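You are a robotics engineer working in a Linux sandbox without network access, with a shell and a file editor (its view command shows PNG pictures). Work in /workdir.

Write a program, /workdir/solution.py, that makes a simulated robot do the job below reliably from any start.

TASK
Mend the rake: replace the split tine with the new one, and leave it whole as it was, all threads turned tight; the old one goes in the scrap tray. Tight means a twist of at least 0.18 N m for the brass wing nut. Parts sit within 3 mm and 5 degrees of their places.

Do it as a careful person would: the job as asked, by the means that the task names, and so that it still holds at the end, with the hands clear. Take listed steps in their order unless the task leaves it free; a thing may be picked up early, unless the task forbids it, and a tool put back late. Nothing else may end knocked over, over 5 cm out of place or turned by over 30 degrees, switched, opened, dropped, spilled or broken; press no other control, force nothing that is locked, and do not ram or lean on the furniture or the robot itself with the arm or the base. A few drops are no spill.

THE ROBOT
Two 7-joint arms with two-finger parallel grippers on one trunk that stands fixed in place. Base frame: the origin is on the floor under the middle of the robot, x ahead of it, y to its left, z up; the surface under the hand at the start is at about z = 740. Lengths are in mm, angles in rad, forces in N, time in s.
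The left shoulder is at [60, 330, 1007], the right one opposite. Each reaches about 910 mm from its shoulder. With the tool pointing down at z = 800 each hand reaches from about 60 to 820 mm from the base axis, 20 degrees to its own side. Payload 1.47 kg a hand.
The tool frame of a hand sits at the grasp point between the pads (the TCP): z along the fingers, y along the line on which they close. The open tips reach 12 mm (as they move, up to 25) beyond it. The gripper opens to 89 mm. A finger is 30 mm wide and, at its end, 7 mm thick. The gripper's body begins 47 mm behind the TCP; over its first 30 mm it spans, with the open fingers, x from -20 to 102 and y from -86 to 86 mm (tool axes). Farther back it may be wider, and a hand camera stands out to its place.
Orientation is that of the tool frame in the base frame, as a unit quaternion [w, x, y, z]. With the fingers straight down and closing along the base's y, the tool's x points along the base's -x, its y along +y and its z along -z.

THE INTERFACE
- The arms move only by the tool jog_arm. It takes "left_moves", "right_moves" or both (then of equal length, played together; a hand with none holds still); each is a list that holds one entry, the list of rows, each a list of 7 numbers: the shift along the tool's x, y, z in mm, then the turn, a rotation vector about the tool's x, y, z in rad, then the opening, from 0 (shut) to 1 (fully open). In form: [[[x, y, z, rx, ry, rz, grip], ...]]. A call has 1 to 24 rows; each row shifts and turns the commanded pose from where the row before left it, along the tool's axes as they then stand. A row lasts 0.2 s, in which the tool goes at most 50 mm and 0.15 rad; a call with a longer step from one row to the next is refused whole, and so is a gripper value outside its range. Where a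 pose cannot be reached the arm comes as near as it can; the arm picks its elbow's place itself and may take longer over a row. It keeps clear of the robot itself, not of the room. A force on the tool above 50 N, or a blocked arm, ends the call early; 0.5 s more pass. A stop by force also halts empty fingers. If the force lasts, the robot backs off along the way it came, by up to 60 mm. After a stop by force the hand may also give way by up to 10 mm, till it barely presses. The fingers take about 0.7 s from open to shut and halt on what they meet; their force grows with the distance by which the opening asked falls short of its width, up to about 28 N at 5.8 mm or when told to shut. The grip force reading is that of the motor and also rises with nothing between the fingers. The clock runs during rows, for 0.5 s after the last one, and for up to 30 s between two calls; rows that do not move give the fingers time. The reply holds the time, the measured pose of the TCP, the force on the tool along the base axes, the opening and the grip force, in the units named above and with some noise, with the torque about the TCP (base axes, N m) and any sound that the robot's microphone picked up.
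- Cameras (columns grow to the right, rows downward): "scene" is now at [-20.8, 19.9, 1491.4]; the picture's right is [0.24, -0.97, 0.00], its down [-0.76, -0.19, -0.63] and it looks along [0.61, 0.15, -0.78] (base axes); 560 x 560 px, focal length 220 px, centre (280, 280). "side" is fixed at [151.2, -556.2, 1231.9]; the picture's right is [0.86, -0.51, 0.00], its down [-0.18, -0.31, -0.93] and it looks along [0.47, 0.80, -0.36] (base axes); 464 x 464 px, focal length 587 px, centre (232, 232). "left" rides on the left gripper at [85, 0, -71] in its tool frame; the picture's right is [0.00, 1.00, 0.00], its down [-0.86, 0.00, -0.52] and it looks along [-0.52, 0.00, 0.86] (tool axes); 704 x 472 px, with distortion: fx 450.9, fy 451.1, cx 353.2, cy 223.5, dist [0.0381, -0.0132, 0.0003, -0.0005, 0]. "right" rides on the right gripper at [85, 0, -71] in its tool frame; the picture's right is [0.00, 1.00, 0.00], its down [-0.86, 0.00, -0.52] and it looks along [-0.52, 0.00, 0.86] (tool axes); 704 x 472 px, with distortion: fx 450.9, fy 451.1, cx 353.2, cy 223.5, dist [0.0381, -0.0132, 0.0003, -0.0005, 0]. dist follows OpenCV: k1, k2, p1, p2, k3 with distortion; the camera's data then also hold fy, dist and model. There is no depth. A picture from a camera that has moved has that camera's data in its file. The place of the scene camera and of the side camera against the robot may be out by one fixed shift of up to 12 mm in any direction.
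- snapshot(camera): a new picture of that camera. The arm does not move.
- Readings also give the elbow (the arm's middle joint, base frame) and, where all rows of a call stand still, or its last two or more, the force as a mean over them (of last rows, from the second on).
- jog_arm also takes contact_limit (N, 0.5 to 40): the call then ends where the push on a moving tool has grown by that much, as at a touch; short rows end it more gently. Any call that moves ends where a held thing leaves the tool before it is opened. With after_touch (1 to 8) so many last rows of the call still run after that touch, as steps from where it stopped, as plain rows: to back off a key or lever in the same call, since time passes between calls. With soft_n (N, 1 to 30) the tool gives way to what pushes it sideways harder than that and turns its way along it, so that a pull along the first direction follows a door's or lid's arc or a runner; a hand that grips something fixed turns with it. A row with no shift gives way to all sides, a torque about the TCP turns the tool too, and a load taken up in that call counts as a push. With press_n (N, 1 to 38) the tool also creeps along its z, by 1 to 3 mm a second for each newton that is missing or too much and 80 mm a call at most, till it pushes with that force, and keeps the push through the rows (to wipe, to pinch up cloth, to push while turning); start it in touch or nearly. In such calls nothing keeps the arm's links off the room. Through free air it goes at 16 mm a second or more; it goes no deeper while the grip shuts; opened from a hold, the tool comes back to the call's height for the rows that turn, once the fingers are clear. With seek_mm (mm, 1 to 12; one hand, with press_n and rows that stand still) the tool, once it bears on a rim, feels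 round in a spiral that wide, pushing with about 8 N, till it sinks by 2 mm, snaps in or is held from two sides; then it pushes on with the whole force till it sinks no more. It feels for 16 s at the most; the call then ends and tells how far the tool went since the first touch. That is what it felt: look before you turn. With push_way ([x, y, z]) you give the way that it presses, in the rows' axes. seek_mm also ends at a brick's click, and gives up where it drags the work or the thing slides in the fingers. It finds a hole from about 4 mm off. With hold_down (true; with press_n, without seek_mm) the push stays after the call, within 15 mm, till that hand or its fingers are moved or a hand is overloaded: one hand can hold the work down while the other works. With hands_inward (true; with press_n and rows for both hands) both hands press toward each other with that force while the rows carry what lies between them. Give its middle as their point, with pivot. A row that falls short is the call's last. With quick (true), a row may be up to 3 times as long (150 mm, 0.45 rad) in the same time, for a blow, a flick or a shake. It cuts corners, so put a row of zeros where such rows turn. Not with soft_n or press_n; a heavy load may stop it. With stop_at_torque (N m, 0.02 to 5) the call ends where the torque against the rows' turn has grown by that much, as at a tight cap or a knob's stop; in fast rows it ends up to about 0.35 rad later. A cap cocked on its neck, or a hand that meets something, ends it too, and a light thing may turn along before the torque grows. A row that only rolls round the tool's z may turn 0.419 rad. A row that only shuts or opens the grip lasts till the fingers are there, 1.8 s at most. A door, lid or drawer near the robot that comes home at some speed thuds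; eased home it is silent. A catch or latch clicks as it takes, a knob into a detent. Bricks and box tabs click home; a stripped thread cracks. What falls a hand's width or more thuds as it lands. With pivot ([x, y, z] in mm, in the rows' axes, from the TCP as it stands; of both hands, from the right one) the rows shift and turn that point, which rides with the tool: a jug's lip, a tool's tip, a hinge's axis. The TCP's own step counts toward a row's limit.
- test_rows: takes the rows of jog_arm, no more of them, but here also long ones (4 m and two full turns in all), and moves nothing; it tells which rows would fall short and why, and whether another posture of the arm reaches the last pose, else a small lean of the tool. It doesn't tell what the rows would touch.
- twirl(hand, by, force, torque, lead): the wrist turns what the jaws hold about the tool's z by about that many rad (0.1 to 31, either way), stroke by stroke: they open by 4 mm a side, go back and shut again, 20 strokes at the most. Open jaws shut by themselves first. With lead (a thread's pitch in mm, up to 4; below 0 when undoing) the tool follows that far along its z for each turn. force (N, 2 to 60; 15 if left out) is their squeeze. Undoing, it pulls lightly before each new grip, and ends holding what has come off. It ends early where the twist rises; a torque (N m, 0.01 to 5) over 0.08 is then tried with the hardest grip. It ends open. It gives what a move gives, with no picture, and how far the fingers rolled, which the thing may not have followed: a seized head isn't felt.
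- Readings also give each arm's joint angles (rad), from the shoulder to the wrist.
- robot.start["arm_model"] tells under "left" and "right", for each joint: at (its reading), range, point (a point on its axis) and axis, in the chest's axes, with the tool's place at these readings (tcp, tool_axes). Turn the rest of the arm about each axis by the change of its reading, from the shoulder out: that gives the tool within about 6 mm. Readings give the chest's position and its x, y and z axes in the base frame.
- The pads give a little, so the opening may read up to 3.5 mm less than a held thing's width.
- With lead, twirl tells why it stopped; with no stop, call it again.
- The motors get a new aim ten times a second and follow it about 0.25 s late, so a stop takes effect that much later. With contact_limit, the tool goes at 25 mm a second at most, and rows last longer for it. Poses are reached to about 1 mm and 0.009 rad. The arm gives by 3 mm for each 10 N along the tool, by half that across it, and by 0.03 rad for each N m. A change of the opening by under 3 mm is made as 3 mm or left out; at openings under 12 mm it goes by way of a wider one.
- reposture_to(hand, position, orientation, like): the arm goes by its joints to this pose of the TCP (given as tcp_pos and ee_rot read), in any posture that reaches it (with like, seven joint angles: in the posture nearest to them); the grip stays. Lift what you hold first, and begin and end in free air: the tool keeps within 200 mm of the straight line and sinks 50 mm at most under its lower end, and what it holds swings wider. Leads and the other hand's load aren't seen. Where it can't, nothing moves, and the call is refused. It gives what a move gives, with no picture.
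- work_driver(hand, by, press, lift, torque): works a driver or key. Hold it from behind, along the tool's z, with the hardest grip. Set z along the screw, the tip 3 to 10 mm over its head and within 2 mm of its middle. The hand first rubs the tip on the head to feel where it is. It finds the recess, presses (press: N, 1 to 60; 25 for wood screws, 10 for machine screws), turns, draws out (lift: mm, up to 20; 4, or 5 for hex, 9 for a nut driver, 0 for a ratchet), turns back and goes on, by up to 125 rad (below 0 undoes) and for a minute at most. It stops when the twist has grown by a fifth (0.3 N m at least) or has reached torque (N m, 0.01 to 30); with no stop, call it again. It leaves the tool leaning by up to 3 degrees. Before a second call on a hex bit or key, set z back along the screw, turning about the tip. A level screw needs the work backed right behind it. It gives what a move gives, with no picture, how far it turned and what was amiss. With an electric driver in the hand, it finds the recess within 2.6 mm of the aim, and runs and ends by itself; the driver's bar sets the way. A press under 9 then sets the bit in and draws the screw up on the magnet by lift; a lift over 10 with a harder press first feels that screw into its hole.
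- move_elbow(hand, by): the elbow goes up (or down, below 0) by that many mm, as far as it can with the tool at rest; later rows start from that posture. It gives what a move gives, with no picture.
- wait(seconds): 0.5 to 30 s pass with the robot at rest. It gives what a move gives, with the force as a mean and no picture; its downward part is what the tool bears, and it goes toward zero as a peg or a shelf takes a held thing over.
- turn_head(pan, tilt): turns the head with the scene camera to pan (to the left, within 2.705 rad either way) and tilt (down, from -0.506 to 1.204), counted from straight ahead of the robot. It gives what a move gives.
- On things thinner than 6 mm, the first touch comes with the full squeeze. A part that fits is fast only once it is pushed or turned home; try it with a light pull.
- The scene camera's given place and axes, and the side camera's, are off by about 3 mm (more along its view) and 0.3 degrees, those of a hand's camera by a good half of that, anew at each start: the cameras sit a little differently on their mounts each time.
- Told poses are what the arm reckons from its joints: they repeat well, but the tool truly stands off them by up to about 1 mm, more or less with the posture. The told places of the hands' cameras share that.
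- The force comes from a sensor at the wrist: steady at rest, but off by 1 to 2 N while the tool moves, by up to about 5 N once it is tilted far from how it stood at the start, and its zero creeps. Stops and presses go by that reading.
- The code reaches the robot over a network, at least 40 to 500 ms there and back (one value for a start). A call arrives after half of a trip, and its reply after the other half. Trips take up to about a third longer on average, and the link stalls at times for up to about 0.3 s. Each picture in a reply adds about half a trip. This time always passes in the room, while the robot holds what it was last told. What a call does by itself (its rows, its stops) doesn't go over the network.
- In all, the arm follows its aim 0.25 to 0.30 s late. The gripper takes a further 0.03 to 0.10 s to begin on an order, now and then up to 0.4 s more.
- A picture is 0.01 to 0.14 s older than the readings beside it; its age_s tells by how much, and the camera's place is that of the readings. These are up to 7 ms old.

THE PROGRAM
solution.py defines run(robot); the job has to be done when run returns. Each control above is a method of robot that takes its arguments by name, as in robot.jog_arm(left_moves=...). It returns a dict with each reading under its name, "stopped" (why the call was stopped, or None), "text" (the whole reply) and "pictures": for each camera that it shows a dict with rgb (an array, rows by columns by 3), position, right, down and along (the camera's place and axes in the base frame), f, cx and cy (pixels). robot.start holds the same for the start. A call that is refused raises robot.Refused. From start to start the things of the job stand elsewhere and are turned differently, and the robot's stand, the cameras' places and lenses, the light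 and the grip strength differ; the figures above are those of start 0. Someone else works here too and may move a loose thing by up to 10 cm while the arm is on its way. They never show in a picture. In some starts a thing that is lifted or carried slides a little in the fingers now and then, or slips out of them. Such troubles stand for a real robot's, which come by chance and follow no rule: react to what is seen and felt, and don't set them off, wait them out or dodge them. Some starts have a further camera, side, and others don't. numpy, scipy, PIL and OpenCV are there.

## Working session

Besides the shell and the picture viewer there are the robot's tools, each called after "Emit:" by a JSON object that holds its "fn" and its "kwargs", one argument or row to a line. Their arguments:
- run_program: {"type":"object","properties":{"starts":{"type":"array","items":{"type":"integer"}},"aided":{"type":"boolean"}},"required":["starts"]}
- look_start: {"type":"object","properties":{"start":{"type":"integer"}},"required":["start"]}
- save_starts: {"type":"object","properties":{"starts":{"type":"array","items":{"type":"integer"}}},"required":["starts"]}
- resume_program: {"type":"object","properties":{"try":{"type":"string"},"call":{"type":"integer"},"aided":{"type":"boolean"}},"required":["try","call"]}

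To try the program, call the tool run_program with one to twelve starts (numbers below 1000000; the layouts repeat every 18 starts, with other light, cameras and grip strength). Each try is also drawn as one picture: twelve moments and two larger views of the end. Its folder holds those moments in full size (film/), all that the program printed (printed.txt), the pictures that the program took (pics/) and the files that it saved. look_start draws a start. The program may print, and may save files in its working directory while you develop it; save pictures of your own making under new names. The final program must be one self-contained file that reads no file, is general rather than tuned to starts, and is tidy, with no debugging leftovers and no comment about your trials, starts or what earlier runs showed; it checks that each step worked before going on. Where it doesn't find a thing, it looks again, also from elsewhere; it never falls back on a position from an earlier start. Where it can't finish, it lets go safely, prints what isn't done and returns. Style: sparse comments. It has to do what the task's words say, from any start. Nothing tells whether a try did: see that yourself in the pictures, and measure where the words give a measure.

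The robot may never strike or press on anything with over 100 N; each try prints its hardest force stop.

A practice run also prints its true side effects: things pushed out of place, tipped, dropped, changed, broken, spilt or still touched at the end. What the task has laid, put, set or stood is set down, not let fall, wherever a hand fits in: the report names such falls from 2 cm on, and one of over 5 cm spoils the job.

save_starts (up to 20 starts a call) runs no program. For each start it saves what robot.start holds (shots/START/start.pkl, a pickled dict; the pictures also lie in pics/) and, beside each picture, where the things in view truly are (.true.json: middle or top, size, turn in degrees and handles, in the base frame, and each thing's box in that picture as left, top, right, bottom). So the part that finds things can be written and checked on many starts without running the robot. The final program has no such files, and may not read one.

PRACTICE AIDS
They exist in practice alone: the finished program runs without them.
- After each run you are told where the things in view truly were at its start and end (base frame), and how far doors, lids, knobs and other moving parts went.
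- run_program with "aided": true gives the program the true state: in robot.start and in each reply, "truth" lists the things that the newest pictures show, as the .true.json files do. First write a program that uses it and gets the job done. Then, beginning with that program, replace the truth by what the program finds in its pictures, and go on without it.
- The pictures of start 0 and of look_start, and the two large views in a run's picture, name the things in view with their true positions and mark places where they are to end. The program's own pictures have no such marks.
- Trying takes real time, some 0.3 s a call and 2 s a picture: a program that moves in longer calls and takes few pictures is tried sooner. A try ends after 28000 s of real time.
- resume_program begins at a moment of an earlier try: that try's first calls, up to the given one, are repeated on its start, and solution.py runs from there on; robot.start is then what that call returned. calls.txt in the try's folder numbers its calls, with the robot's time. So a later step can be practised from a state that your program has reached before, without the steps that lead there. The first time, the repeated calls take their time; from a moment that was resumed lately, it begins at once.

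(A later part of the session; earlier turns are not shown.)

```bash
cd /workdir && sed -n 1,340p src/50_job.py
```

```text
# ---------------------------------------------------------------- the job

NUT_GRIP = 27.0      # height of the TCP over a nut's base
NUT_FREE = 6.0       # thread between a seated nut and a loose one, at 1 mm a turn
NUT_OPENING = 46.0
KEEPER_GRIP = np.array([55.0, 0.0, 14.0])
TIGHT = 0.45         # N m, well above the 0.18 asked for


def triangulate(sights, height=None):
    """Where rays meet: (place, error of the camera's mount); the error is found only if the height is known."""
    rows, sums = [], []
    for view, point in sights:
        across = np.eye(3) - np.outer(unit(point - view.eye), unit(point - view.eye))
        rows.append(across if height is None else np.c_[across[:, :2], -across @ view.axes.T])
        sums.append(across @ (view.eye - (height or 0) * UP))
    numbers = np.linalg.lstsq(np.vstack(rows), np.concatenate(sums), rcond=None)[0]
    return (numbers, LEVEL) if height is None else (at(numbers, height), numbers[2:])


def tine_grip(top, yaw, pitch, behind):
    """Tool pose for a standing tine: tilted so that one corner of the fingers passes the heads beside it."""
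    rotation = pitched(yaw, -pitch)
    return top + behind * heading(yaw) - 13 * UP - rotation @ [-15, 0, 25], rotation


class Job(Bench):
    def __init__(self, robot):
        super().__init__(robot)
        self.overview = [View(picture) for picture in robot.start['pictures'].values()]
        self.thread, self.spots = {}, {}
        self.tray = self.holder = self.socket = None
        self.doubtful, self.tight, self.setbacks = set(), set(), 0

    # ---- the survey

    def wider_looks(self):
        """The pictures so far, then more of them with the arms out of the way."""
        yield
        arms = self.arms
        for x, y, pan in ((380, 400, 0.0), (480, 150, 0.4), (300, 200, -0.4)):
            arms.travel({hand: (np.array([x, y * SIDE[hand], 1090.0]), attitude(rad(180 + 135 * SIDE[hand])))
                         for hand in HANDS})
            arms.state.update(arms.robot.turn_head(pan=pan, tilt=0.85))
            self.overview += [arms.look(camera) for camera in ('scene', *HANDS)]
            yield

    def find_rake(self):
        for _ in self.wider_looks():
            strips = [blob for view in self.overview for blob in view.blobs(view.red, KEEPER_TOP - 3, 40)
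                      if 170 < blob.length < 290 and blob.width < 60 and 300 < blob.middle[0] < 850]
            if strips:
                strip = min(strips, key=lambda blob: abs(blob.length - KEEPER[0]) + blob.width)
                self.set_rake(strip.middle, strip.yaw)
                if self.find_nuts():
                    return
        raise Again('the rake is nowhere to be seen')

    def find_nuts(self):
        arms, nuts = self.arms, {}
        guesses = {hand: self.on_rake(STUD_SPAN * SIDE[hand], KEEPER_TOP) for hand in HANDS}
        for side in (1, -1):
            for hand in HANDS:
                arms.jaws(hand, 70)
            arms.travel({hand: within_reach(hand, (guesses[hand] + 115 * UP, attitude(self.camera_to(side))))
                         for hand in HANDS})
            for hand in set(HANDS) - set(nuts):
                view = arms.look(hand)
                blobs = [blob for blob in view.blobs(view.brass, KEEPER_TOP + 10, 150) if 14 < blob.length < 60]
                for blob in sorted(blobs, key=lambda blob: norm((blob.middle - guesses[hand])[:2]))[:3]:
                    seen = see_nut(view, at(blob.middle, KEEPER_TOP), 14)
                    if seen and norm(seen[0] - guesses[hand]) < 90:
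                        nuts[hand] = seen[0]
                        break
            if len(nuts) == 2 and abs(norm(nuts['left'] - nuts['right']) - 2 * STUD_SPAN) < 12:
                self.set_studs(nuts)
                return True
        return False

    def see_tray(self, view):
        """Notes where a picture shows the tray; returns that, or None."""
        seen = spot_tray(view, view.covered(self.boxes(*RAKE)))
        if seen:
            self.tray, self.places['tray'] = seen, upright(*seen)
        return seen

    def find_tray(self):
        self.search('tray', 'left', self.tray[0] if self.tray else self.on_rake(300, BENCH), self.see_tray)

    def spare_in_holder(self, view):
        for blob in view.blobs(view.yellow & ~view.covered(self.boxes('wood', 'fittings')), SPARE_TOP, 150):
            if 12 < blob.width < 24 and blob.length < 90 and local(blob.middle, self.rake)[0] < 150:
                outward = unit(at(blob.middle - view.eye, 0))
                end = blob.points[(blob.points @ outward).argmax()]
                top = see_head(view, end - HEAD_RADIUS * outward, 6)
                if top is not None and view.share(view.grey | view.dark, ring(15, -58)[:, 0] + top) > 0.6:
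                    return top
        return None

    def find_spare(self):
        self.holder = self.search('new tine', 'right', self.on_rake(-250, BENCH), self.spare_in_holder)
        self.places['holder'] = upright(at(self.holder, BENCH), self.yaw)

    def choose_spots(self):
        """Bare bench in front of the rake for the keeper and the two nuts."""
        wishes = {'keeper': (np.array([-165, 0, 0]), (45, 150))}
        wishes.update({hand: (np.array([-150, 215 * SIDE[hand], 0]), (45, 45)) for hand in HANDS})
        shifts = sorted((np.array([x, y, 0]) for x in range(-120, 41, 10) for y in range(-100, 101, 10)), key=norm)
        for _ in self.wider_looks():
            benches = [cv2.morphologyEx(view.bench.astype(np.float32), cv2.MORPH_CLOSE, np.ones((5, 5)))
                       for view in self.overview]
            taken = self.obstacles()
            for name, (wish, (across, along)) in wishes.items():
                patch = np.mgrid[-across:across + 1:10, -along:along + 1:10, :1].reshape(3, -1).T
                for shift in shifts:
                    pose = compose(self.rake, upright(wish + shift))
                    points = placed(patch, pose)
                    pixels = [view.project(points) for view in self.overview]
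                    bare = np.any([view.inside(seen) & (view.sample(bench, seen) > 0.5)
                                   for view, bench, seen in zip(self.overview, benches, pixels)], 0)
                    if bare.all() and gap(points, taken) > 10:
                        self.spots[name] = pose[0]
                        taken.append((pose, patch.min(0), patch.max(0)))
                        break
            if len(self.spots) == len(wishes):
                return
        raise Again('there is no room to lay the parts down')

    # ---- the nuts

    def nut_on_stud(self, hand, view):
        """Place and yaw of the nut, which may be anywhere on its thread, or None."""
        return (see_nut(view, at(self.studs[hand], KEEPER_TOP + 2), 9)
                or see_nut(view, at(self.studs[hand], KEEPER_TOP + NUT_FREE + 1), 9))

    def sight_nuts(self, hands, stations):
        """Looks at the nuts on the studs from each (side, shift): rays to their hubs, and the yaw of their wings."""
        arms, sights, wings = self.arms, {hand: [] for hand in hands}, {}
        for side, ahead in stations:
            yaw = self.camera_to(side)
            for hand in hands:
                arms.jaws(hand, NUT_OPENING)
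            arms.travel({hand: (at(self.studs[hand], SAFE_HEIGHT) + ahead * heading(yaw), attitude(yaw))
                         for hand in hands})
            for hand in hands:
                view = arms.look(hand)
                seen = self.nut_on_stud(hand, view)
                if seen is None:
                    raise Again(f'the {hand} nut is not to be seen on its stud')
                sights[hand].append((view, seen[0] + HUB_HEIGHT * UP))
                wings[hand] = seen[1]
        return sights, wings

    def calibrate(self):
        """Seen from both sides and steeply, a seated nut gives away how each camera sits on its hand."""
        sights, _ = self.sight_nuts(HANDS, [(1, 50), (1, 0), (-1, 0)])
        for hand in HANDS:
            place, error = triangulate(sights[hand], KEEPER_TOP + HUB_HEIGHT)
            if norm(error) > 9:
                raise Again('the pictures of a nut disagree')
            self.arms.mount_error[hand] = self.arms.mount_error[hand] + error
            self.set_studs({hand: place})

    def measure_nuts(self, hands, last_side):
        sights, wings = self.sight_nuts(hands, [(-last_side, 0), (last_side, 0)])
        bases = {hand: triangulate(sights[hand])[0] - HUB_HEIGHT * UP for hand in hands}
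        self.set_studs(bases)
        self.thread.update({hand: np.clip(base[2] - KEEPER_TOP, 0, NUT_FREE) for hand, base in bases.items()})
        return {hand: (bases[hand], wings[hand]) for hand in hands}

    def straddle_nuts(self, nuts, way):
        """Sets the open fingers beside the hubs, with room to turn that way (1 undoes)."""
        goals = {hand: (at(base, max(base[2], KEEPER_TOP) + NUT_GRIP), attitude(near(wings, PI - 0.35 * way, PI)))
                 for hand, (base, wings) in nuts.items()}
        self.arms.travel({hand: raised(goal, 25) for hand, goal in goals.items()})
        self.arms.run_through({hand: [goal] for hand, goal in goals.items()}, 10)

    def regrip(self, hand, way):
        arms = self.arms
        return arms.jaws(hand, NUT_OPENING) + arms.roll(hand, -way * PI) + arms.still(hand)

    def stroke(self, hands, way, **options):
        """Turns the nuts to the end of the wrist's stroke, after a new grip where it is there already."""
        arms, rows, end = self.arms, {}, self.camera_to(way)
        for hand in hands:
            rows[hand], angle = [], end - arms.yaw(hand)
            if way * angle < 0.1:
                rows[hand] += self.regrip(hand, way)
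                angle += way * PI
            self.thread[hand] += angle / (2 * PI)
            rows[hand] += arms.jaws(hand, 0) + [arms.row(hand, -angle / (2 * PI) * UP)] + arms.roll(hand, angle)
            rows[hand] += arms.still(hand)
        through = arms.play(rows, **options)
        if through and not all(13.5 < arms.width(hand) < 24 for hand in hands):
            raise Again('a nut is not between the fingers')
        return through

    def undo(self, hands):
        threads = [self.thread[hand] for hand in hands]
        if max(threads) > NUT_FREE + 3 or not self.stroke(hands, 1, stop_at_torque=0.5 if min(threads) > 1 else 2.0):
            raise Again('a nut does not come off')

    def remove_nuts(self):
        arms = self.arms
        self.check_nuts(0)
        hands = sorted(self.on_stud)
        if not hands:
            return
        self.doubtful.update(hands)
        self.straddle_nuts(self.measure_nuts(hands, -1), 1)
        turning = [hand for hand in hands if self.thread[hand] < NUT_FREE - 0.5]
        while turning:
            self.undo(turning)
            turning = [hand for hand in turning if self.thread[hand] < NUT_FREE + 0.45]
        arms.play({hand: arms.jaws(hand, NUT_OPENING) for hand in hands})
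        for hand in hands:
            while not self.lift_off(hand):
                self.undo([hand])
            self.set_down(hand, (self.spots[hand] + NUT_GRIP * UP, attitude(self.camera_to(1))), NUT_OPENING)
            self.places[hand] = upright(self.spots[hand], self.camera_to(1))
            self.on_stud.remove(hand)
            self.doubtful.remove(hand)

    def lift_off(self, hand):
        """Tells whether the nut came off. One that still holds bears the light rake, and is turned on under that pull."""
        arms = self.arms
        limit, lowest = arms.weigh(hand) + 1.2, arms.pose(hand)
        arms.grip(hand, 13.5, 24)
        for rise in (4, 8):
            arms.rise(hand, rise, 3)
            if arms.weigh(hand) > limit:
                arms.play({hand: arms.roll(hand, 0.3, 0.05) + arms.still(hand, 2)}, stop_at_torque=0.15)
                if arms.weigh(hand) > limit:
                    arms.feel(hand, (lowest[0], arms.pose(hand)[1]), limit=8)
                    arms.open(hand, NUT_OPENING)
                    return False
        return True

    def check_nuts(self, slack):
        """After a mishap, sees to it that each nut is on its stud or stands on its spot."""
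        def over_stud(pose):
            return pose[1][2, 2] > 0.95 and norm((pose[0] - self.studs[hand])[:2]) < 5

        for hand in sorted(self.doubtful & set(HANDS)):
            self.on_stud.discard(hand)
            self.places.pop(hand, None)
            self.arms.jaws(hand, NUT_OPENING)
            view = self.look_down(hand, self.studs[hand], self.camera_to(SIDE[hand]), SAFE_HEIGHT, 25)
            seen = self.nut_on_stud(hand, view)
            if seen and over_stud(upright(*seen)) or over_stud(pose := self.locate(NUT, hand, self.spots[hand])):
                self.on_stud.add(hand)
            else:
                self.places[hand] = self.bring_back(NUT, hand, self.spots[hand], self.camera_to(1), slack, pose)
            self.doubtful.remove(hand)

    def fetch_nut(self, hand):
        """Picks the nut up from its spot by the hub; returns its pose in the hand."""
        arms, (base, rotation) = self.arms, self.places.pop(hand)
        yaw = near(bearing(rotation[:, 0]), middle_yaw(hand, base) + SIDE[hand] * 0.5, PI)
        arms.jaws(hand, 34)
        arms.travel({hand: (at(base, BENCH + NUT_GRIP + 40) + 25 * heading(yaw), attitude(yaw))})
        seen = see_nut(arms.look(hand), at(base, BENCH), 10)
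        if seen is None:
            raise Again('the nut is no longer where it was')
        base, yaw = seen[0], near(seen[1], yaw, PI)
        arms.reach_for(hand, (base + NUT_GRIP * UP, attitude(yaw)))
        arms.grip(hand, 13.5, 19)
        return compose(inverse(arms.pose(hand)), upright(base, yaw))

    def seat_nut(self, hand):
        """Fetches a nut and sets it on the hand's stud."""
        arms, yaw = self.arms, self.camera_to(1)
        self.doubtful.add(hand)
        grasp = self.fetch_nut(hand)

        def tool_at(point):
            rotation = pitched(yaw, righting_pitch(grasp))
            return point - rotation @ grasp[0], rotation

        for _ in range(4):
            arms.travel({hand: tool_at(self.studs[hand] + 10 * UP + 25 * heading(yaw))})
            view = arms.look(hand)
            seen, found = fit_held(view, nut_outline, arms.pose(hand), grasp, rad([0, -12, 12, -24, 24]))
            if found > 0.4:
                rotation = seen[1] if norm(rotvec(seen[1] @ grasp[1].T)) > rad(4) else grasp[1]
                grasp = placed(HUB_HEIGHT * UP, seen) - HUB_HEIGHT * rotation[:, 2], rotation
            stud = see_stud(view, self.studs[hand], STUD_TOP - KEEPER_TOP)
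            goal = tool_at(self.studs[hand] if stud is None else (stud + self.studs[hand]) / 2)
            arms.go(hand, raised(goal, 10), raised(goal, 4), step=15)
            if arms.feel(hand, raised(goal, -12)) and self.sink_nut(hand, grasp):
                break
            arms.rise(hand, 16, 6)
        else:
            raise Again(f'the {hand} nut will not go onto its stud')
        arms.open(hand, NUT_OPENING)
        arms.rise(hand, 28, 14)
        self.doubtful.remove(hand)
        self.on_stud.add(hand)

    def sink_nut(self, hand, grasp):
        """Feels a nut that rests on the stud's tip down to the thread."""
        arms = self.arms
        if placed(grasp[0], arms.pose(hand))[2] < KEEPER_TOP + NUT_FREE + 1.2:
            return True
        arms.play({hand: arms.still(hand, 2)}, press_n=5, seek_mm=4, push_way=(-arms.pose(hand)[1][2]).tolist())
        return 'sank' in arms.state['text'] or placed(grasp[0], arms.pose(hand))[2] < KEEPER_TOP + NUT_FREE + 2

    def tighten(self, hand):
        """Turns a nut on in short steps and reads the twist after each."""
        arms, twist = self.arms, 0.0
        while twist < TIGHT:
            rows = []
            if arms.yaw(hand) < self.camera_to(-1) + 0.1 - 0.5 * (twist > 0.15):
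                rows = self.regrip(hand, -1)
            if arms.opening[hand]:
                rows += arms.jaws(hand, 0)
            angle = rad(np.clip(85 * (TIGHT + 0.06 - twist), 5, 30))
            self.thread[hand] -= angle / (2 * PI)
            arms.play({hand: rows + arms.roll(hand, -angle, 0.18)})
            twist = arms.twist(hand)
            if self.thread[hand] < -3.5 or not 13.5 < arms.width(hand) < 28:
                raise Again(f'the {hand} nut does not draw tight')
        print(f'The {hand} nut is tight at {twist:.2f} N m.')
        arms.open(hand, NUT_OPENING)
        above = at(self.studs[hand], SAFE_HEIGHT)
        arms.go(hand, (above, arms.pose(hand)[1]), (above, attitude(self.camera_to(SIDE[hand]))))

    def screw_nuts(self):
        self.check_nuts(130)
        for hand in sorted(set(HANDS) - self.on_stud):
            self.seat_nut(hand)
        hands = sorted(set(HANDS) - self.tight)
        if hands:
            self.doubtful.update(hands)
            self.straddle_nuts(self.measure_nuts(hands, 1), -1)
            while turning := [hand for hand in hands if self.thread[hand] > 0.95]:
                if not self.stroke(turning, -1, stop_at_torque=0.4):
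                    break
        for hand in hands:
```

```bash
cd /workdir && sed -n 341,670p src/50_job.py
```

```text
            self.tighten(hand)
            self.tight.add(hand)
            self.doubtful.remove(hand)
        self.measure_nuts(HANDS, 1)
        if max(self.thread.values()) > 3.5:
            raise Again('a nut is tight but does not sit on the keeper')

    # ---- the keeper

    def keeper_hand(self):
        return HANDS[int(self.rake[0][1] < 0)]

    def take_keeper(self, hand, middle, yaw):
        """Grips the level keeper off its middle, so that the camera sees one hole; returns its pose in the hand."""
        def grip_at(middle, yaw):
            return compose(upright(middle, near(yaw, self.camera_to(-SIDE[hand]), PI)), (KEEPER_GRIP, attitude(PI)))

        arms = self.arms
        self.doubtful.add('keeper')
        arms.jaws(hand, 36)
        arms.travel({hand: raised(grip_at(middle, yaw), 45)})
        seen = see_keeper(arms.look(hand), middle, yaw, 12)
        if seen is None:
            raise Again('the keeper is no longer where it was')
        arms.reach_for(hand, grip_at(*seen))
        arms.grip(hand, 19.5, 24)
        return local(seen[0], arms.pose(hand)) * [1, 0, 1], np.diag([1.0, -1.0, -1.0])

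    def keeper_seated(self):
        """Whether the keeper lies down on the heads with each hole over its stud."""
        arms, middle = self.arms, self.on_rake(0, KEEPER_TOP)
        yaws = {hand: self.camera_to(SIDE[hand]) for hand in HANDS}
        for hand in HANDS:
            arms.jaws(hand, 36)
        arms.travel({hand: (at(self.studs[hand], SAFE_HEIGHT) + 20 * heading(yaw), attitude(yaw)) for hand, yaw in yaws.items()})
        ends = [see_keeper(arms.look(hand), middle, self.yaw + PI / 2) for hand in HANDS]
        return all(seen and norm(seen[0] - middle) < 6 for seen in ends)

    def park_keeper(self, slack):
        self.places.pop('keeper', None)
        pose = self.bring_back(STRIP, self.keeper_hand(), self.spots['keeper'], self.camera_to(1), slack)
        self.places['keeper'] = upright(at(placed(STRIP.middle, pose), BENCH + KEEPER[2]), bearing(pose[1][:, 0]))

    def remove_keeper(self):
        hand = self.keeper_hand()
        if 'keeper' in self.doubtful and not self.keeper_seated():
            self.park_keeper(0)
        else:
            grasp = self.take_keeper(hand, self.on_rake(0, KEEPER_TOP), self.yaw + PI / 2)
            self.arms.rise(hand, 30, 4)
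            target = upright(self.spots['keeper'] + KEEPER[2] * UP, self.camera_to(-SIDE[hand]))
            self.set_down(hand, compose(target, inverse(grasp)), 36)
            seen = see_keeper(self.arms.look(hand), target[0], self.yaw + PI / 2, 12)
            if seen is None:
                raise Again('the keeper does not lie where it was put')
            self.places['keeper'] = upright(*seen)
        self.doubtful.remove('keeper')

    def align_keeper(self, hand, grasp):
        """Brings both holes over their studs, each end judged by the nearer camera; returns the pose in the hand."""
        arms, watcher = self.arms, other(hand)
        yaw, height = self.camera_to(SIDE[hand]) + PI, STUD_TOP + KEEPER[2] + 12
        aside = upright(self.on_rake(0, height) - 25 * self.rake[1][:, 0], yaw)
        arms.travel({hand: compose(aside, inverse(grasp))})
        arms.jaws(watcher, FULL_OPENING)
        arms.travel({watcher: (at(self.studs[watcher], height + 40), attitude(self.camera_to(SIDE[watcher]))),
                     hand: arms.pose(hand)}, height + 50)
        gripped = grasp
        for step in range(4):
            views, tool = {side: arms.look(side) for side in HANDS}, arms.pose(hand)
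            if step == 0:
                studs = {side: see_stud(views[side], self.studs[side], STUD_TOP - BEAM_TOP, 4) for side in HANDS}
                self.set_studs({side: stud for side, stud in studs.items() if stud is not None})
                self.set_studs({side: self.on_rake(STUD_SPAN * SIDE[side], STUD_TOP) for side in HANDS})
            seen, found = fit_held(views[hand], lambda eye: keeper_outline(eye, 0), tool, gripped,
                                   rad([0, -3, 3, -6, 6, -10, 10]), 8)
            if found > 0.45:
                grasp = seen
            far, found = fit_held(views[watcher], lambda eye: keeper_outline(eye, 50), tool,
                                  compose(grasp, upright(LEVEL, PI)), reach=5)
            holes = [placed(way * STUD_SPAN * X, compose(tool, grasp)) for way in (1, -1)]
            misses = [self.studs[hand] - holes[0], self.studs[watcher] - holes[1]]
            if found > 0.45:
                misses[1] = self.studs[watcher] - placed(STUD_SPAN * X, compose(tool, far))
            if max(norm(misses[0][:2]), abs(misses[1] @ self.rake[1][:, 0])) < 0.6 and abs(holes[0][2] - holes[1][2]) < 5:
                break
            yaw = bearing(self.studs[hand] - holes[1] - misses[1])
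            goal = compose(upright(at(self.studs[hand], height - 5) - STUD_SPAN * heading(yaw), yaw), inverse(grasp))
            arms.go(hand, goal, step=10)
        return grasp

    def lower_keeper(self, hand, grasp):
        """Feels the keeper down over the studs; returns by how much it is still too high."""
        arms = self.arms
        for limit in (4, 9):
            arms.feel(hand, raised(arms.pose(hand), KEEPER_TOP - 3 - placed(grasp[0], arms.pose(hand))[2]), limit=limit)
            high = placed(grasp[0], arms.pose(hand))[2] - KEEPER_TOP
            if not 3 < high < 20:
                break
        return high

    def refit_keeper(self):
        arms, hand = self.arms, self.keeper_hand()
        if 'keeper' in self.doubtful:
            if self.keeper_seated():
                return
            self.park_keeper(130)
        middle, rotation = self.places.pop('keeper')
        grasp = self.take_keeper(hand, middle, bearing(rotation[:, 0]))
        for _ in range(4):
            grasp = self.align_keeper(hand, grasp)
            high = self.lower_keeper(hand, grasp)
            if high < 6:
                break
            arms.rise(hand, 36 - high, 6)
        else:
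            raise Again('the keeper will not go onto the studs')
        arms.open(hand, 36)
        arms.rise(hand, 40, 15)
        if not self.keeper_seated():
            raise Again('the keeper does not sit on the rake')

    # ---- the tines

    def head_places(self):
        return [self.on_rake(TINE_PITCH * (index - TINES // 2), HEAD_TOP) for index in range(TINES)]

    def find_split_tine(self):
        """The one grey head in the row of pale ones."""
        hand = 'left'
        self.arms.jaws(hand, FULL_OPENING)
        for side in (-1, 1):
            rotation = pitched(self.camera_to(side), rad(-30))
            self.arms.travel({hand: within_reach(hand, (self.on_rake(0, HEAD_TOP + 245) - rotation @ [85, 0, -71], rotation))})
            view = self.arms.look(hand)
            pale = [view.share(view.yellow, ring(4, 0)[:, 0] + top) > 0.5 for top in self.head_places()]
            if pale.count(False) == 1:
                self.socket = TINE_PITCH * (pale.index(False) - TINES // 2)
                return
        raise Again('the split tine cannot be told from the sound ones')

    def draw_tine(self, hand, tine, top, yaw, pitch, behind, depth):
        """Pulls a standing tine straight up by its head; returns its pose in the hand, or None if it isn't there."""
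        arms = self.arms
        arms.jaws(hand, 32)
        arms.travel({hand: raised(tine_grip(top, yaw, pitch, behind), 50)})
        seen = see_head(arms.look(hand), top, 5, tine.pale)
        if seen is None and tine.name in self.doubtful:
            return None
        top = top if seen is None else seen
        self.doubtful.add(tine.name)
        arms.reach_for(hand, tine_grip(top, yaw, pitch, behind), 20)
        arms.grip(hand, 14, 17.5)
        grasp = compose(inverse(arms.pose(hand)), upright(top, yaw))
        arms.rise(hand, 12, 4)
        arms.rise(hand, depth + 8, 12)
        return grasp[0] * [1, 0, 1], grasp[1]

    def sink_tine(self, hand, goal, depth):
        """Feels a tine down into a hole; tells whether it went in, and lifts it clear again if not."""
        arms = self.arms
        arms.go(hand, raised(goal, depth + 30), raised(goal, depth + 12), step=10)
        for limit in (4, 8):
            arms.feel(hand, raised(goal, -3), limit=limit, step=5)
            high = arms.pose(hand)[0][2] - goal[0][2]
            if not 3 < high < depth - 8:
                break
        if high > 18:
            arms.rise(hand, depth + 20 - high, 12)
            return False
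        arms.open(hand, 32)
        arms.rise(hand, 30, 10)
        return True

    def held_tine(self, hand, view, grasp):
        """The tine's pose in the hand, where it has moved since it was gripped."""
        seen, found = fit_held(view, tine_outline, self.arms.pose(hand), grasp, rad(np.arange(-32, 33, 4)), 3)
        tips = [placed(-TINE_LENGTH * UP, pose) for pose in (grasp, seen)]
        if found < 0.45 or norm(tips[0] - tips[1]) < 3:
            return grasp
        return seen[0] * [1, 0, 1], turn(rotvec(seen[1] @ grasp[1].T) * Y) @ grasp[1]

    def tray_ways(self, grasp):
        """Ways to stand the tine's tip in the tray and lower its head, while it swings between the pads."""
        middle, tray_yaw = self.tray
        hinge, length = placed(-5 * UP, grasp), TINE_LENGTH - 5
        swing = -righting_pitch(grasp)
        first = np.clip(rad(50) - swing, rad(-20), rad(22))
        for yaw in (tray_yaw, tray_yaw + PI):
            tip = at(middle, TRAY_FLOOR + 2) + 55 * heading(yaw)
            for roll in (0, 8, -8, 16, -16, 24, -24, 32, -32):
                for start, last in ((first, 0), (first, -15), (first - rad(15), -15)):
                    poses = []
                    for pitch, slope in np.linspace((start, swing + start), (rad(last), rad(84)), 4):
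                        rotation = pitched(yaw, pitch, rad(roll))
                        poses.append((tip - length * pitched(yaw, slope, rad(roll))[:, 2] - rotation @ hinge, rotation))
                    yield abs(roll) + abs(last) / 2 + 40 * (first - start), poses

    def lay_in_tray(self, hand, grasp):
        arms = self.arms
        for _ in range(5):
            way = best_way(hand, self.tray_ways(grasp), 26, self.obstacles('tray'))
            if way is None:
                raise Again('the hand has no room to lower the split tine into the tray')
            before, view = self.tray, self.look_down(hand, self.tray[0], yaw_and_lean(way[0][1])[0], BENCH + 220, -15)
            grasp = self.held_tine(hand, view, grasp)
            if not self.see_tray(view):
                self.find_tray()
            elif norm(self.tray[0] - before[0]) < 15:
                break
        way = best_way(hand, self.tray_ways(grasp), 26, self.obstacles('tray')) or way
        arms.go(hand, within_reach(hand, raised(way[0], 100)), raised(way[0], 35), raised(way[0], 12))
        arms.feel(hand, *way, limit=7, step=4)
        arms.open(hand, 26)
        arms.rise(hand, 40, 15)

    def tine_in_tray(self, hand, yaw):
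        self.arms.jaws(hand, 60)
        view = self.look_down(hand, self.tray[0], yaw, BENCH + 200, -15)
        if not self.see_tray(view):
            self.find_tray()
            view = self.look_down(hand, self.tray[0], yaw, BENCH + 200, -15)
        inside = view.covered([(self.places['tray'], np.array([-62, -47, -17]), np.array([62, 47, -17]))])
        shaded = inside & (view.light < 0.6 * np.median(view.light[inside]))
        return any(blob.length > 50 and blob.width > 9 for blob in view.blobs(shaded, TRAY_FLOOR + 6, 100))

    def scrap_split_tine(self):
        hand = 'left'
        grasp = self.draw_tine(hand, SPLIT_TINE, self.on_rake(self.socket, HEAD_TOP), self.camera_to(-1), rad(30), 6, 86)
        if grasp:
            self.lay_in_tray(hand, grasp)
        if not self.tine_in_tray(hand, self.arms.yaw(hand)) or (grasp is None and self.setbacks < 4):
            self.bring_back(SPLIT_TINE, hand, at(self.tray[0], TRAY_FLOOR), self.tray[1])

    def new_tine_seated(self, hand):
        top = self.on_rake(self.socket, HEAD_TOP)
        self.arms.jaws(hand, 32)
        self.arms.travel({hand: raised(tine_grip(top, self.camera_to(1), rad(20), 9), 60)})
        return see_head(self.arms.look(hand), top, 2.5) is not None

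    def stand_new_tine(self, hand):
        """Picks the fallen tine up by its head and stands it in its holder again, with the hand level."""
        pose = self.bring_back(NEW_TINE, hand, self.middle_spot(), self.camera_to(1))
        taker, grasp = self.pick_up(NEW_TINE, pose, hand)
        if taker != hand:
            raise Again('the new tine cannot be picked up')
        pitch, head = righting_pitch(grasp), grasp[0] * [1, 0, 1]
        rotations = [pitched(self.camera_to(1) - rad(swing), pitch) for swing in (10, 25, 40)]
        options = [(index, [(self.holder - rotation @ head, rotation)]) for index, rotation in enumerate(rotations)]
        way = best_way(hand, options, 32, self.obstacles('holder'))
        if -1.7 < pitch < 0 and abs(head[0]) < 12 and way:
            self.arms.travel({hand: raised(way[0], 80)}, TINE_HEIGHT)
            for shift in [LEVEL] + [4.5 * heading(angle) for angle in rad([0, 180, 60, 240, 120, 300])]:
                if self.sink_tine(hand, (way[0][0] + shift, way[0][1]), 42):
                    return
        raise Again('the new tine will not go back into its holder')

    def fit_new_tine(self):
        arms, hand, yaw = self.arms, 'right', self.camera_to(1)
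        if NEW_TINE.name in self.doubtful and self.new_tine_seated(hand):
            return
        grasp = self.draw_tine(hand, NEW_TINE, self.holder, yaw, rad(20), 9, 42)
        if grasp is None:
            self.stand_new_tine(hand)
            raise Again('the new tine had fallen')
        for _ in range(4):
            top, beside = (self.on_rake(self.socket + shift, HEAD_TOP) for shift in (0, TINE_PITCH))
            arms.travel({hand: compose(upright(top + 122 * UP, yaw), inverse(grasp))}, TINE_HEIGHT)
            view = arms.look(hand)
            grasp = self.held_tine(hand, view, grasp)
            seen = see_head(view, beside, 2.5)
            if seen is not None:
                top = top + 0.7 * (seen - beside)
            if self.sink_tine(hand, compose(upright(top, yaw), inverse(grasp)), 86):
                break
        else:
            raise Again('the new tine will not go into its hole')
        if not self.new_tine_seated(hand):
            raise Again('the new tine does not sit in its hole')

    # ---- all of it

    def clear_hands(self):
        """Sets down whatever is held and brings the open hands up."""
        arms = self.arms
        for hand in HANDS:
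            try:
                if arms.held[hand]:
                    above = at(self.middle_spot(), TINE_HEIGHT), attitude(self.camera_to(1))
                    arms.travel({hand: above}, TINE_HEIGHT)
                    arms.feel(hand, raised(above, BENCH + 20 - TINE_HEIGHT), step=5)
                if arms.opening[hand] == 0:
                    arms.open(hand, np.clip(arms.width(hand) + 16, 30, FULL_OPENING))
                here = arms.pose(hand)
                arms.go(hand, within_reach(hand, (at(here[0], max(here[0][2], SAFE_HEIGHT)), here[1])), step=20)
            except (Again, arms.robot.Refused) as reason:
                print(f'While clearing the {hand} hand: {reason}.')

    def withdraw(self):
        self.arms.travel({hand: rest_pose(hand) for hand in HANDS})

    def attempt(self, step):
        for self.setbacks in range(7):
            try:
                step()
                return True
            except (Again, self.arms.robot.Refused) as reason:
                print(f'Setback: {reason}.')
                self.clear_hands()
        return False

    def work(self):
        steps = [('find the rake', self.find_rake), ('check the cameras', self.calibrate),
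                 ('find the tray', self.find_tray), ('find the new tine', self.find_spare),
                 ('find room for the parts', self.choose_spots), ('take the nuts off', self.remove_nuts),
                 ('take the keeper off', self.remove_keeper), ('find the split tine', self.find_split_tine),
                 ('put the split tine in the tray', self.scrap_split_tine), ('fit the new tine', self.fit_new_tine),
                 ('put the keeper back', self.refit_keeper), ('screw the nuts tight', self.screw_nuts)]
        while steps and self.attempt(steps[0][1]):
            steps.pop(0)
        print(f'Not done: {"; ".join(name for name, _ in steps)}.' if steps else 'The rake is mended.')
        self.attempt(self.withdraw)


def run(robot):
    Job(robot).work()
```

```bash
cd /workdir && cat dev/sm dev/wrap.py dev/slips.py && cat runs/018_start409/printed.txt | head -60
```

```text
#!/bin/bash
# sm rundir [from [to]] : events only
awk -v a=${2:-0} -v b=${3:-9999} '/^[0-9]+ /{n=$1} n>=a&&n<=b{ if ($0 ~ /^STEP/) print n, $1, $2, $7; else if ($0 ~ /^PRINT|INJECTED| locate ->| drag ->| pick_up ->|hardest.*stopped|Error|^ +T /) print n, $0}' /workdir/runs/$1/log.txt | sed 's/brass wing //; s/  */ /g; s/\[ /[/g; s/ \]/]/g; s/, / /g; s/ x=\[[^]]*\]//; s/PRINT //; s/\.0\b//g; s/\(\.[0-9][0-9]\)[0-9]/\1/g; s/(the readings.*//' | awk '{k=$0; sub(/^[0-9]+ /,"",k)} !(k ~ /^T /) || !s[k]++' | cut -c1-${W:-130}


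# ======== development wrapper (not part of the final program)
import pickle as _pickle, sys as _sys, time as _time, traceback as _tb, builtins as _bi
np.set_printoptions(precision=2, suppress=True, linewidth=250)
_LOG = open('log.txt', 'w')
def log(*a): _bi.print(*a, file=_LOG, flush=True)
def print(*a): _bi.print(*a); log('PRINT', *a)
def _where():
    f, names = _sys._getframe(2), []
    while f:
        if f.f_code.co_name not in ('play', 'run_through', 'attempt', '_attempt_logged', 'work', 'run', '_run', 'call', 'look', '<dictcomp>', '<module>', '_wrapped') and f.f_globals is globals(): names.append(f.f_code.co_name)
        f = f.f_back
    return names[::-1]
class _Spy:
    def __init__(s, r): s.r = r; s.start = r.start; s.Refused = r.Refused; s.n = 0; s.last = dict(r.start)
    def __getattr__(s, name):
        def call(**kw):
            where = _where(); s.n += 1
            rep = _inject(s, kw) if name == 'jog_arm' and _SLIP else getattr(s.r, name)(**kw)
            if name == 'snapshot':
                cam = kw['camera']; st = {k: v for k, v in s.last.items() if k not in ('pictures', 'arm_model')}
                if 'truth' in rep: st['truth'] = rep['truth']
                job = _JOB[0]
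                _pickle.dump({'pic': rep['pictures'][cam], 'rep': st, 'err': job.arms.mount_error.get(cam, LEVEL), 'rake': job.rake, 'studs': dict(job.studs), 'places': dict(job.places), 'on_stud': set(job.on_stud)}, open(f"{s.n:03d}_{'-'.join(where[-2:])}_{cam}.pkl", 'wb'))
                log(s.n, 'snap', cam, '.'.join(where[-4:]))
                if 'locate' in where:
                    for t in rep.get('truth', []):
                        if 'tilt' in t and (t['tilt'] > 3 or t['centre'][2] < 790) and 'tray' not in t['name']: log('       T', t['name'], t['centre'], t['yaw'], t['tilt'], t['foot_top_z'])
                return rep
            s.last.update(rep)
            for h in HANDS:
                if h + '_moves' in kw or kw.get('hand') == h:
                    q = s.last[h + '_ee_rot']; y, l = yaw_and_lean(Rotation.from_quat([*q[1:], q[0]]).as_matrix())
                    log(f"{s.n} {'.'.join(where[-3:])} t={rep.get('time')} {h[0]} p={s.last[h+'_tcp_pos']} y={np.degrees(y)%360:.1f} l={np.degrees(l[:2]).round(1)} F={s.last[h+'_contact_force']} T={s.last[h+'_torque'][2]} w={s.last[h+'_grip_width']} j={np.round(s.last[h+'_joint angles'], 1)[[0, 1, 4]].tolist()}")
            extra = [l for l in rep.get('text', '').split('\n') if l and not l.startswith(('time', 'left_', 'right_', 'chest', 'head', 'left joints', 'right joints', 'stops so far'))]
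            if extra: log('    >>', ' | '.join(extra))
            return rep
        return call
_SLIP, _PLAN = {}, {}
def _inject(s, kw):
    for h in list(_SLIP):
        if h + '_moves' not in kw: continue
        rows = kw[h + '_moves'][0]
        if rows[0][6] > 0: del _SLIP[h]; log('    (no slip injected)'); continue
        if _SLIP[h] >= len(rows): _SLIP[h] -= len(rows); continue
        k = _SLIP.pop(h); w = min((s.last[h + '_grip_width'] + 7) / 88.8, 1)
        s.r.jog_arm(**{h + '_moves': [rows[:k] + [[0] * 6 + [w]]][:24]})
        rep = dict(s.r.jog_arm(**{h + '_moves': [[[0] * 6 + [w]] * 3 + [[0] * 7] * 2]})); s.n += 1
        log('    INJECTED slip', h, rep[h + '_tcp_pos']); rep[h + '_grip_width'] = 0.0
        return rep
    return s.r.jog_arm(**kw)
_grip = Arms.grip
def _gripped(arms, hand, least, most):
    _grip(arms, hand, least, most)
    names = _where(); step = [n for n in names if n in ('remove_nuts', 'remove_keeper', 'scrap_split_tine', 'fit_new_tine', 'refit_keeper', 'screw_nuts')]
    key = (step[0] if step else '', hand, 'pick_up' in names)
    if _PLAN.get(key): _SLIP[hand] = _PLAN[key].pop(0); log('    slip planned', key, _SLIP[hand])
Arms.grip = _gripped
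def _fmt(v):
    if isinstance(v, (tuple, list)):
        if len(v) == 2 and isinstance(v[1], np.ndarray) and v[1].shape == (3, 3): return f'<{v[0]} z={v[1][:, 2].round(3).tolist()} x={v[1][:, 0].round(3).tolist()}>'
        return '(' + ', '.join(map(_fmt, v)) + ')'
    if isinstance(v, dict): return '{' + ', '.join(f'{k}: {_fmt(x)}' for k, x in v.items()) + '}'
    return f'{v:.3f}' if isinstance(v, float) else str(v)
def _trace(owner, name):
    f = owner[name] if isinstance(owner, dict) else getattr(owner, name)
    def _wrapped(*a, **k):
        r = f(*a, **k); log('      ', name, '->', _fmt(r)); return r
    if isinstance(owner, dict): owner[name] = _wrapped
    else: setattr(owner, name, _wrapped)
for _n in ('see_nut', 'see_stud', 'see_head', 'see_keeper', 'spot_tray', 'fit_held', 'triangulate', 'fit_silhouette'): _trace(globals(), _n)
for _n in ('held_tine', 'tine_in_tray', 'new_tine_seated', 'take_keeper', 'draw_tine', 'fetch_nut', 'sink_nut', 'locate', 'pick_up', 'drag', 'keeper_seated', 'sink_tine'):
    if hasattr(Job, _n): _trace(Job, _n)
_JOB = [None]
_SKIP = []
_attempt = Job.attempt
def _attempt_logged(job, step):
    if step.__name__ in _SKIP: return True
    state = {k: v for k, v in job.__dict__.items() if k not in ('arms', 'overview')}
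    arms = {k: getattr(job.arms, k) for k in ('opening', 'held', 'mount_error')}
    _pickle.dump((state, arms), open(f'state_{job.arms.robot.n:03d}_{step.__name__}.pk', 'wb'))
    log('STEP', step.__name__, 'after call', job.arms.robot.n, 't', job.arms.state['time'], 'studs', _fmt(job.studs), 'err', _fmt(job.arms.mount_error))
    return _attempt(job, step)
Job.attempt = _attempt_logged
def run(robot):
    spy = _Spy(robot); _JOB[0] = job = Job(spy)
    try: _main(job)
    except Exception:
        log(_tb.format_exc()); _bi.print(_tb.format_exc()[-900:])
    _bi.print('time', spy.last['time'], 'calls', spy.n)
def _main(job): job.work()
def _main(job):
    rng = np.random.default_rng(int(abs(sum(job.arms.state['left_joint angles'])) * 1e4) + _SEED)
    for step, lo, hi in (('remove_nuts', 8, 24), ('remove_keeper', 8, 18), ('scrap_split_tine', 14, 34), ('fit_new_tine', 12, 28), ('refit_keeper', 2, 20), ('screw_nuts', 4, 26)):
        for h in HANDS: _PLAN[step, h, False] = [int(rng.integers(lo, hi))]
    job.work()
_SEED = 1
Setback: a part slipped out of the left hand.
Setback: a part slipped out of the right hand.
Setback: a nut does not come off.
Setback: a nut does not come off.
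Setback: a nut does not come off.
Setback: a part slipped out of the right hand.
Setback: a part slipped out of the left hand.
Setback: a part slipped out of the right hand.
Setback: the new tine will not go into its hole.
Setback: the new tine will not go back into its holder.
Setback: the new tine had fallen.
Setback: a part slipped out of the right hand.
Setback: a part slipped out of the left hand.
Setback: a part slipped out of the right hand.
The left nut is tight at 0.60 N m.
The right nut is tight at 0.93 N m.
The rake is mended.
time 1227.6 calls 619
```

```bash
cd /workdir && dev/sm 018_start409 | cut -c1-200 | head -150
```

```text
 STEP find_rake 0
5 STEP calibrate 12.2
14 STEP find_tray 23.5
17 STEP find_spare 29.4
20 STEP choose_spots 34.5
20 STEP remove_nuts 34.5
50 INJECTED slip left [621 93.2 935.3]
52 Setback: a part slipped out of the left hand.
91 INJECTED slip right [621.1 -131.2 935.6]
93 Setback: a part slipped out of the right hand.
114 Setback: a nut does not come off.
135 Setback: a nut does not come off.
156 Setback: a nut does not come off.
179 STEP remove_keeper 362.7
187 INJECTED slip right [621 -74.6 917.9]
189 Setback: a part slipped out of the right hand.
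210 STEP find_split_tine 413
216 STEP scrap_split_tine 423.6
223 INJECTED slip left [622.3 -40.4 1016.5]
225 Setback: a part slipped out of the left hand.
236 T keeper strip [455 -20 746] -90 0 [740 752]
236 T nut [470 194 750] 90 0 [740 761]
236 T nut [470 -234 750] -88 0 [740 761]
236 T split tine [580 -20 755] -30 98 [740 770]
278 locate -> <[537.05 2.87 748.81] z=[-0.90 0.42 0.05]>
285 pick_up -> (left <[-11.98 0.45 16.7] z=[-0.72 0 -0.68]>)
294 T split tine [606 303 750] -174 87 [738 762]
298 locate -> <[589.79 352.19 748.81] z=[-0.35 0.93 0.05]>
298 STEP fit_new_tine 587
305 INJECTED slip right [619.6 -273.5 925.7]
307 Setback: a part slipped out of the right hand.
341 Setback: the new tine will not go into its hole.
356 T tine [524 1 746] -10 87 [733 759]
360 locate -> <[531.85 50.5 748.81] z=[0.14 0.98 0.05]>
368 pick_up -> (right <[-4.44 -0.17 22.47] z=[0.79 0.00 0.60]>)
368 Setback: the new tine will not go back into its holder.
384 T tine [518 -78 746] -4 87 [733 760]
388 locate -> <[518.86 -28.49 748.81] z=[0.01 0.99 0.05]>
395 pick_up -> (right <[4.54 -0.12 16.41] z=[0.99 -0.00 -0.04]>)
402 T tine [521 -20 746] -2 87 [733 760]
406 locate -> <[522.26 29.51 748.81] z=[0.01 0.99 0.05]>
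413 pick_up -> (right <[4.93 -0.77 16.78] z=[0.99 -0.00 -0.05]>)
418 Setback: the new tine had fallen.
448 STEP refit_keeper 874.5
454 INJECTED slip right [594.6 -74.2 924.3]
456 Setback: a part slipped out of the right hand.
468 T keeper strip [530 -21 746] -92 180 [740 752]
472 locate -> <[530.78 -21.11 752.] z=[0 0 1]>
479 pick_up -> (right <[-0.22 -0.69 14.3] z=[-0.00 -0.00 -1]>)
490 locate -> <[457.69 -16.91 752.] z=[0 0 1]>
515 STEP screw_nuts 988.7
526 INJECTED slip left [621.2 93.7 915.8]
528 Setback: a part slipped out of the left hand.
539 INJECTED slip right [508.8 -214.1 936.3]
541 Setback: a part slipped out of the right hand.
552 T keeper strip [621 -19 868] -90 180 [862 874]
552 T nut [523 -205 750] 86 0 [740 761]
556 locate -> <[523.33 -204.97 740.] z=[0 0 1]>
597 The left nut is tight at 0.60 N m.
608 The right nut is tight at 0.93 N m.
616 The rake is mended.
616 STEP withdraw 1219.4
```

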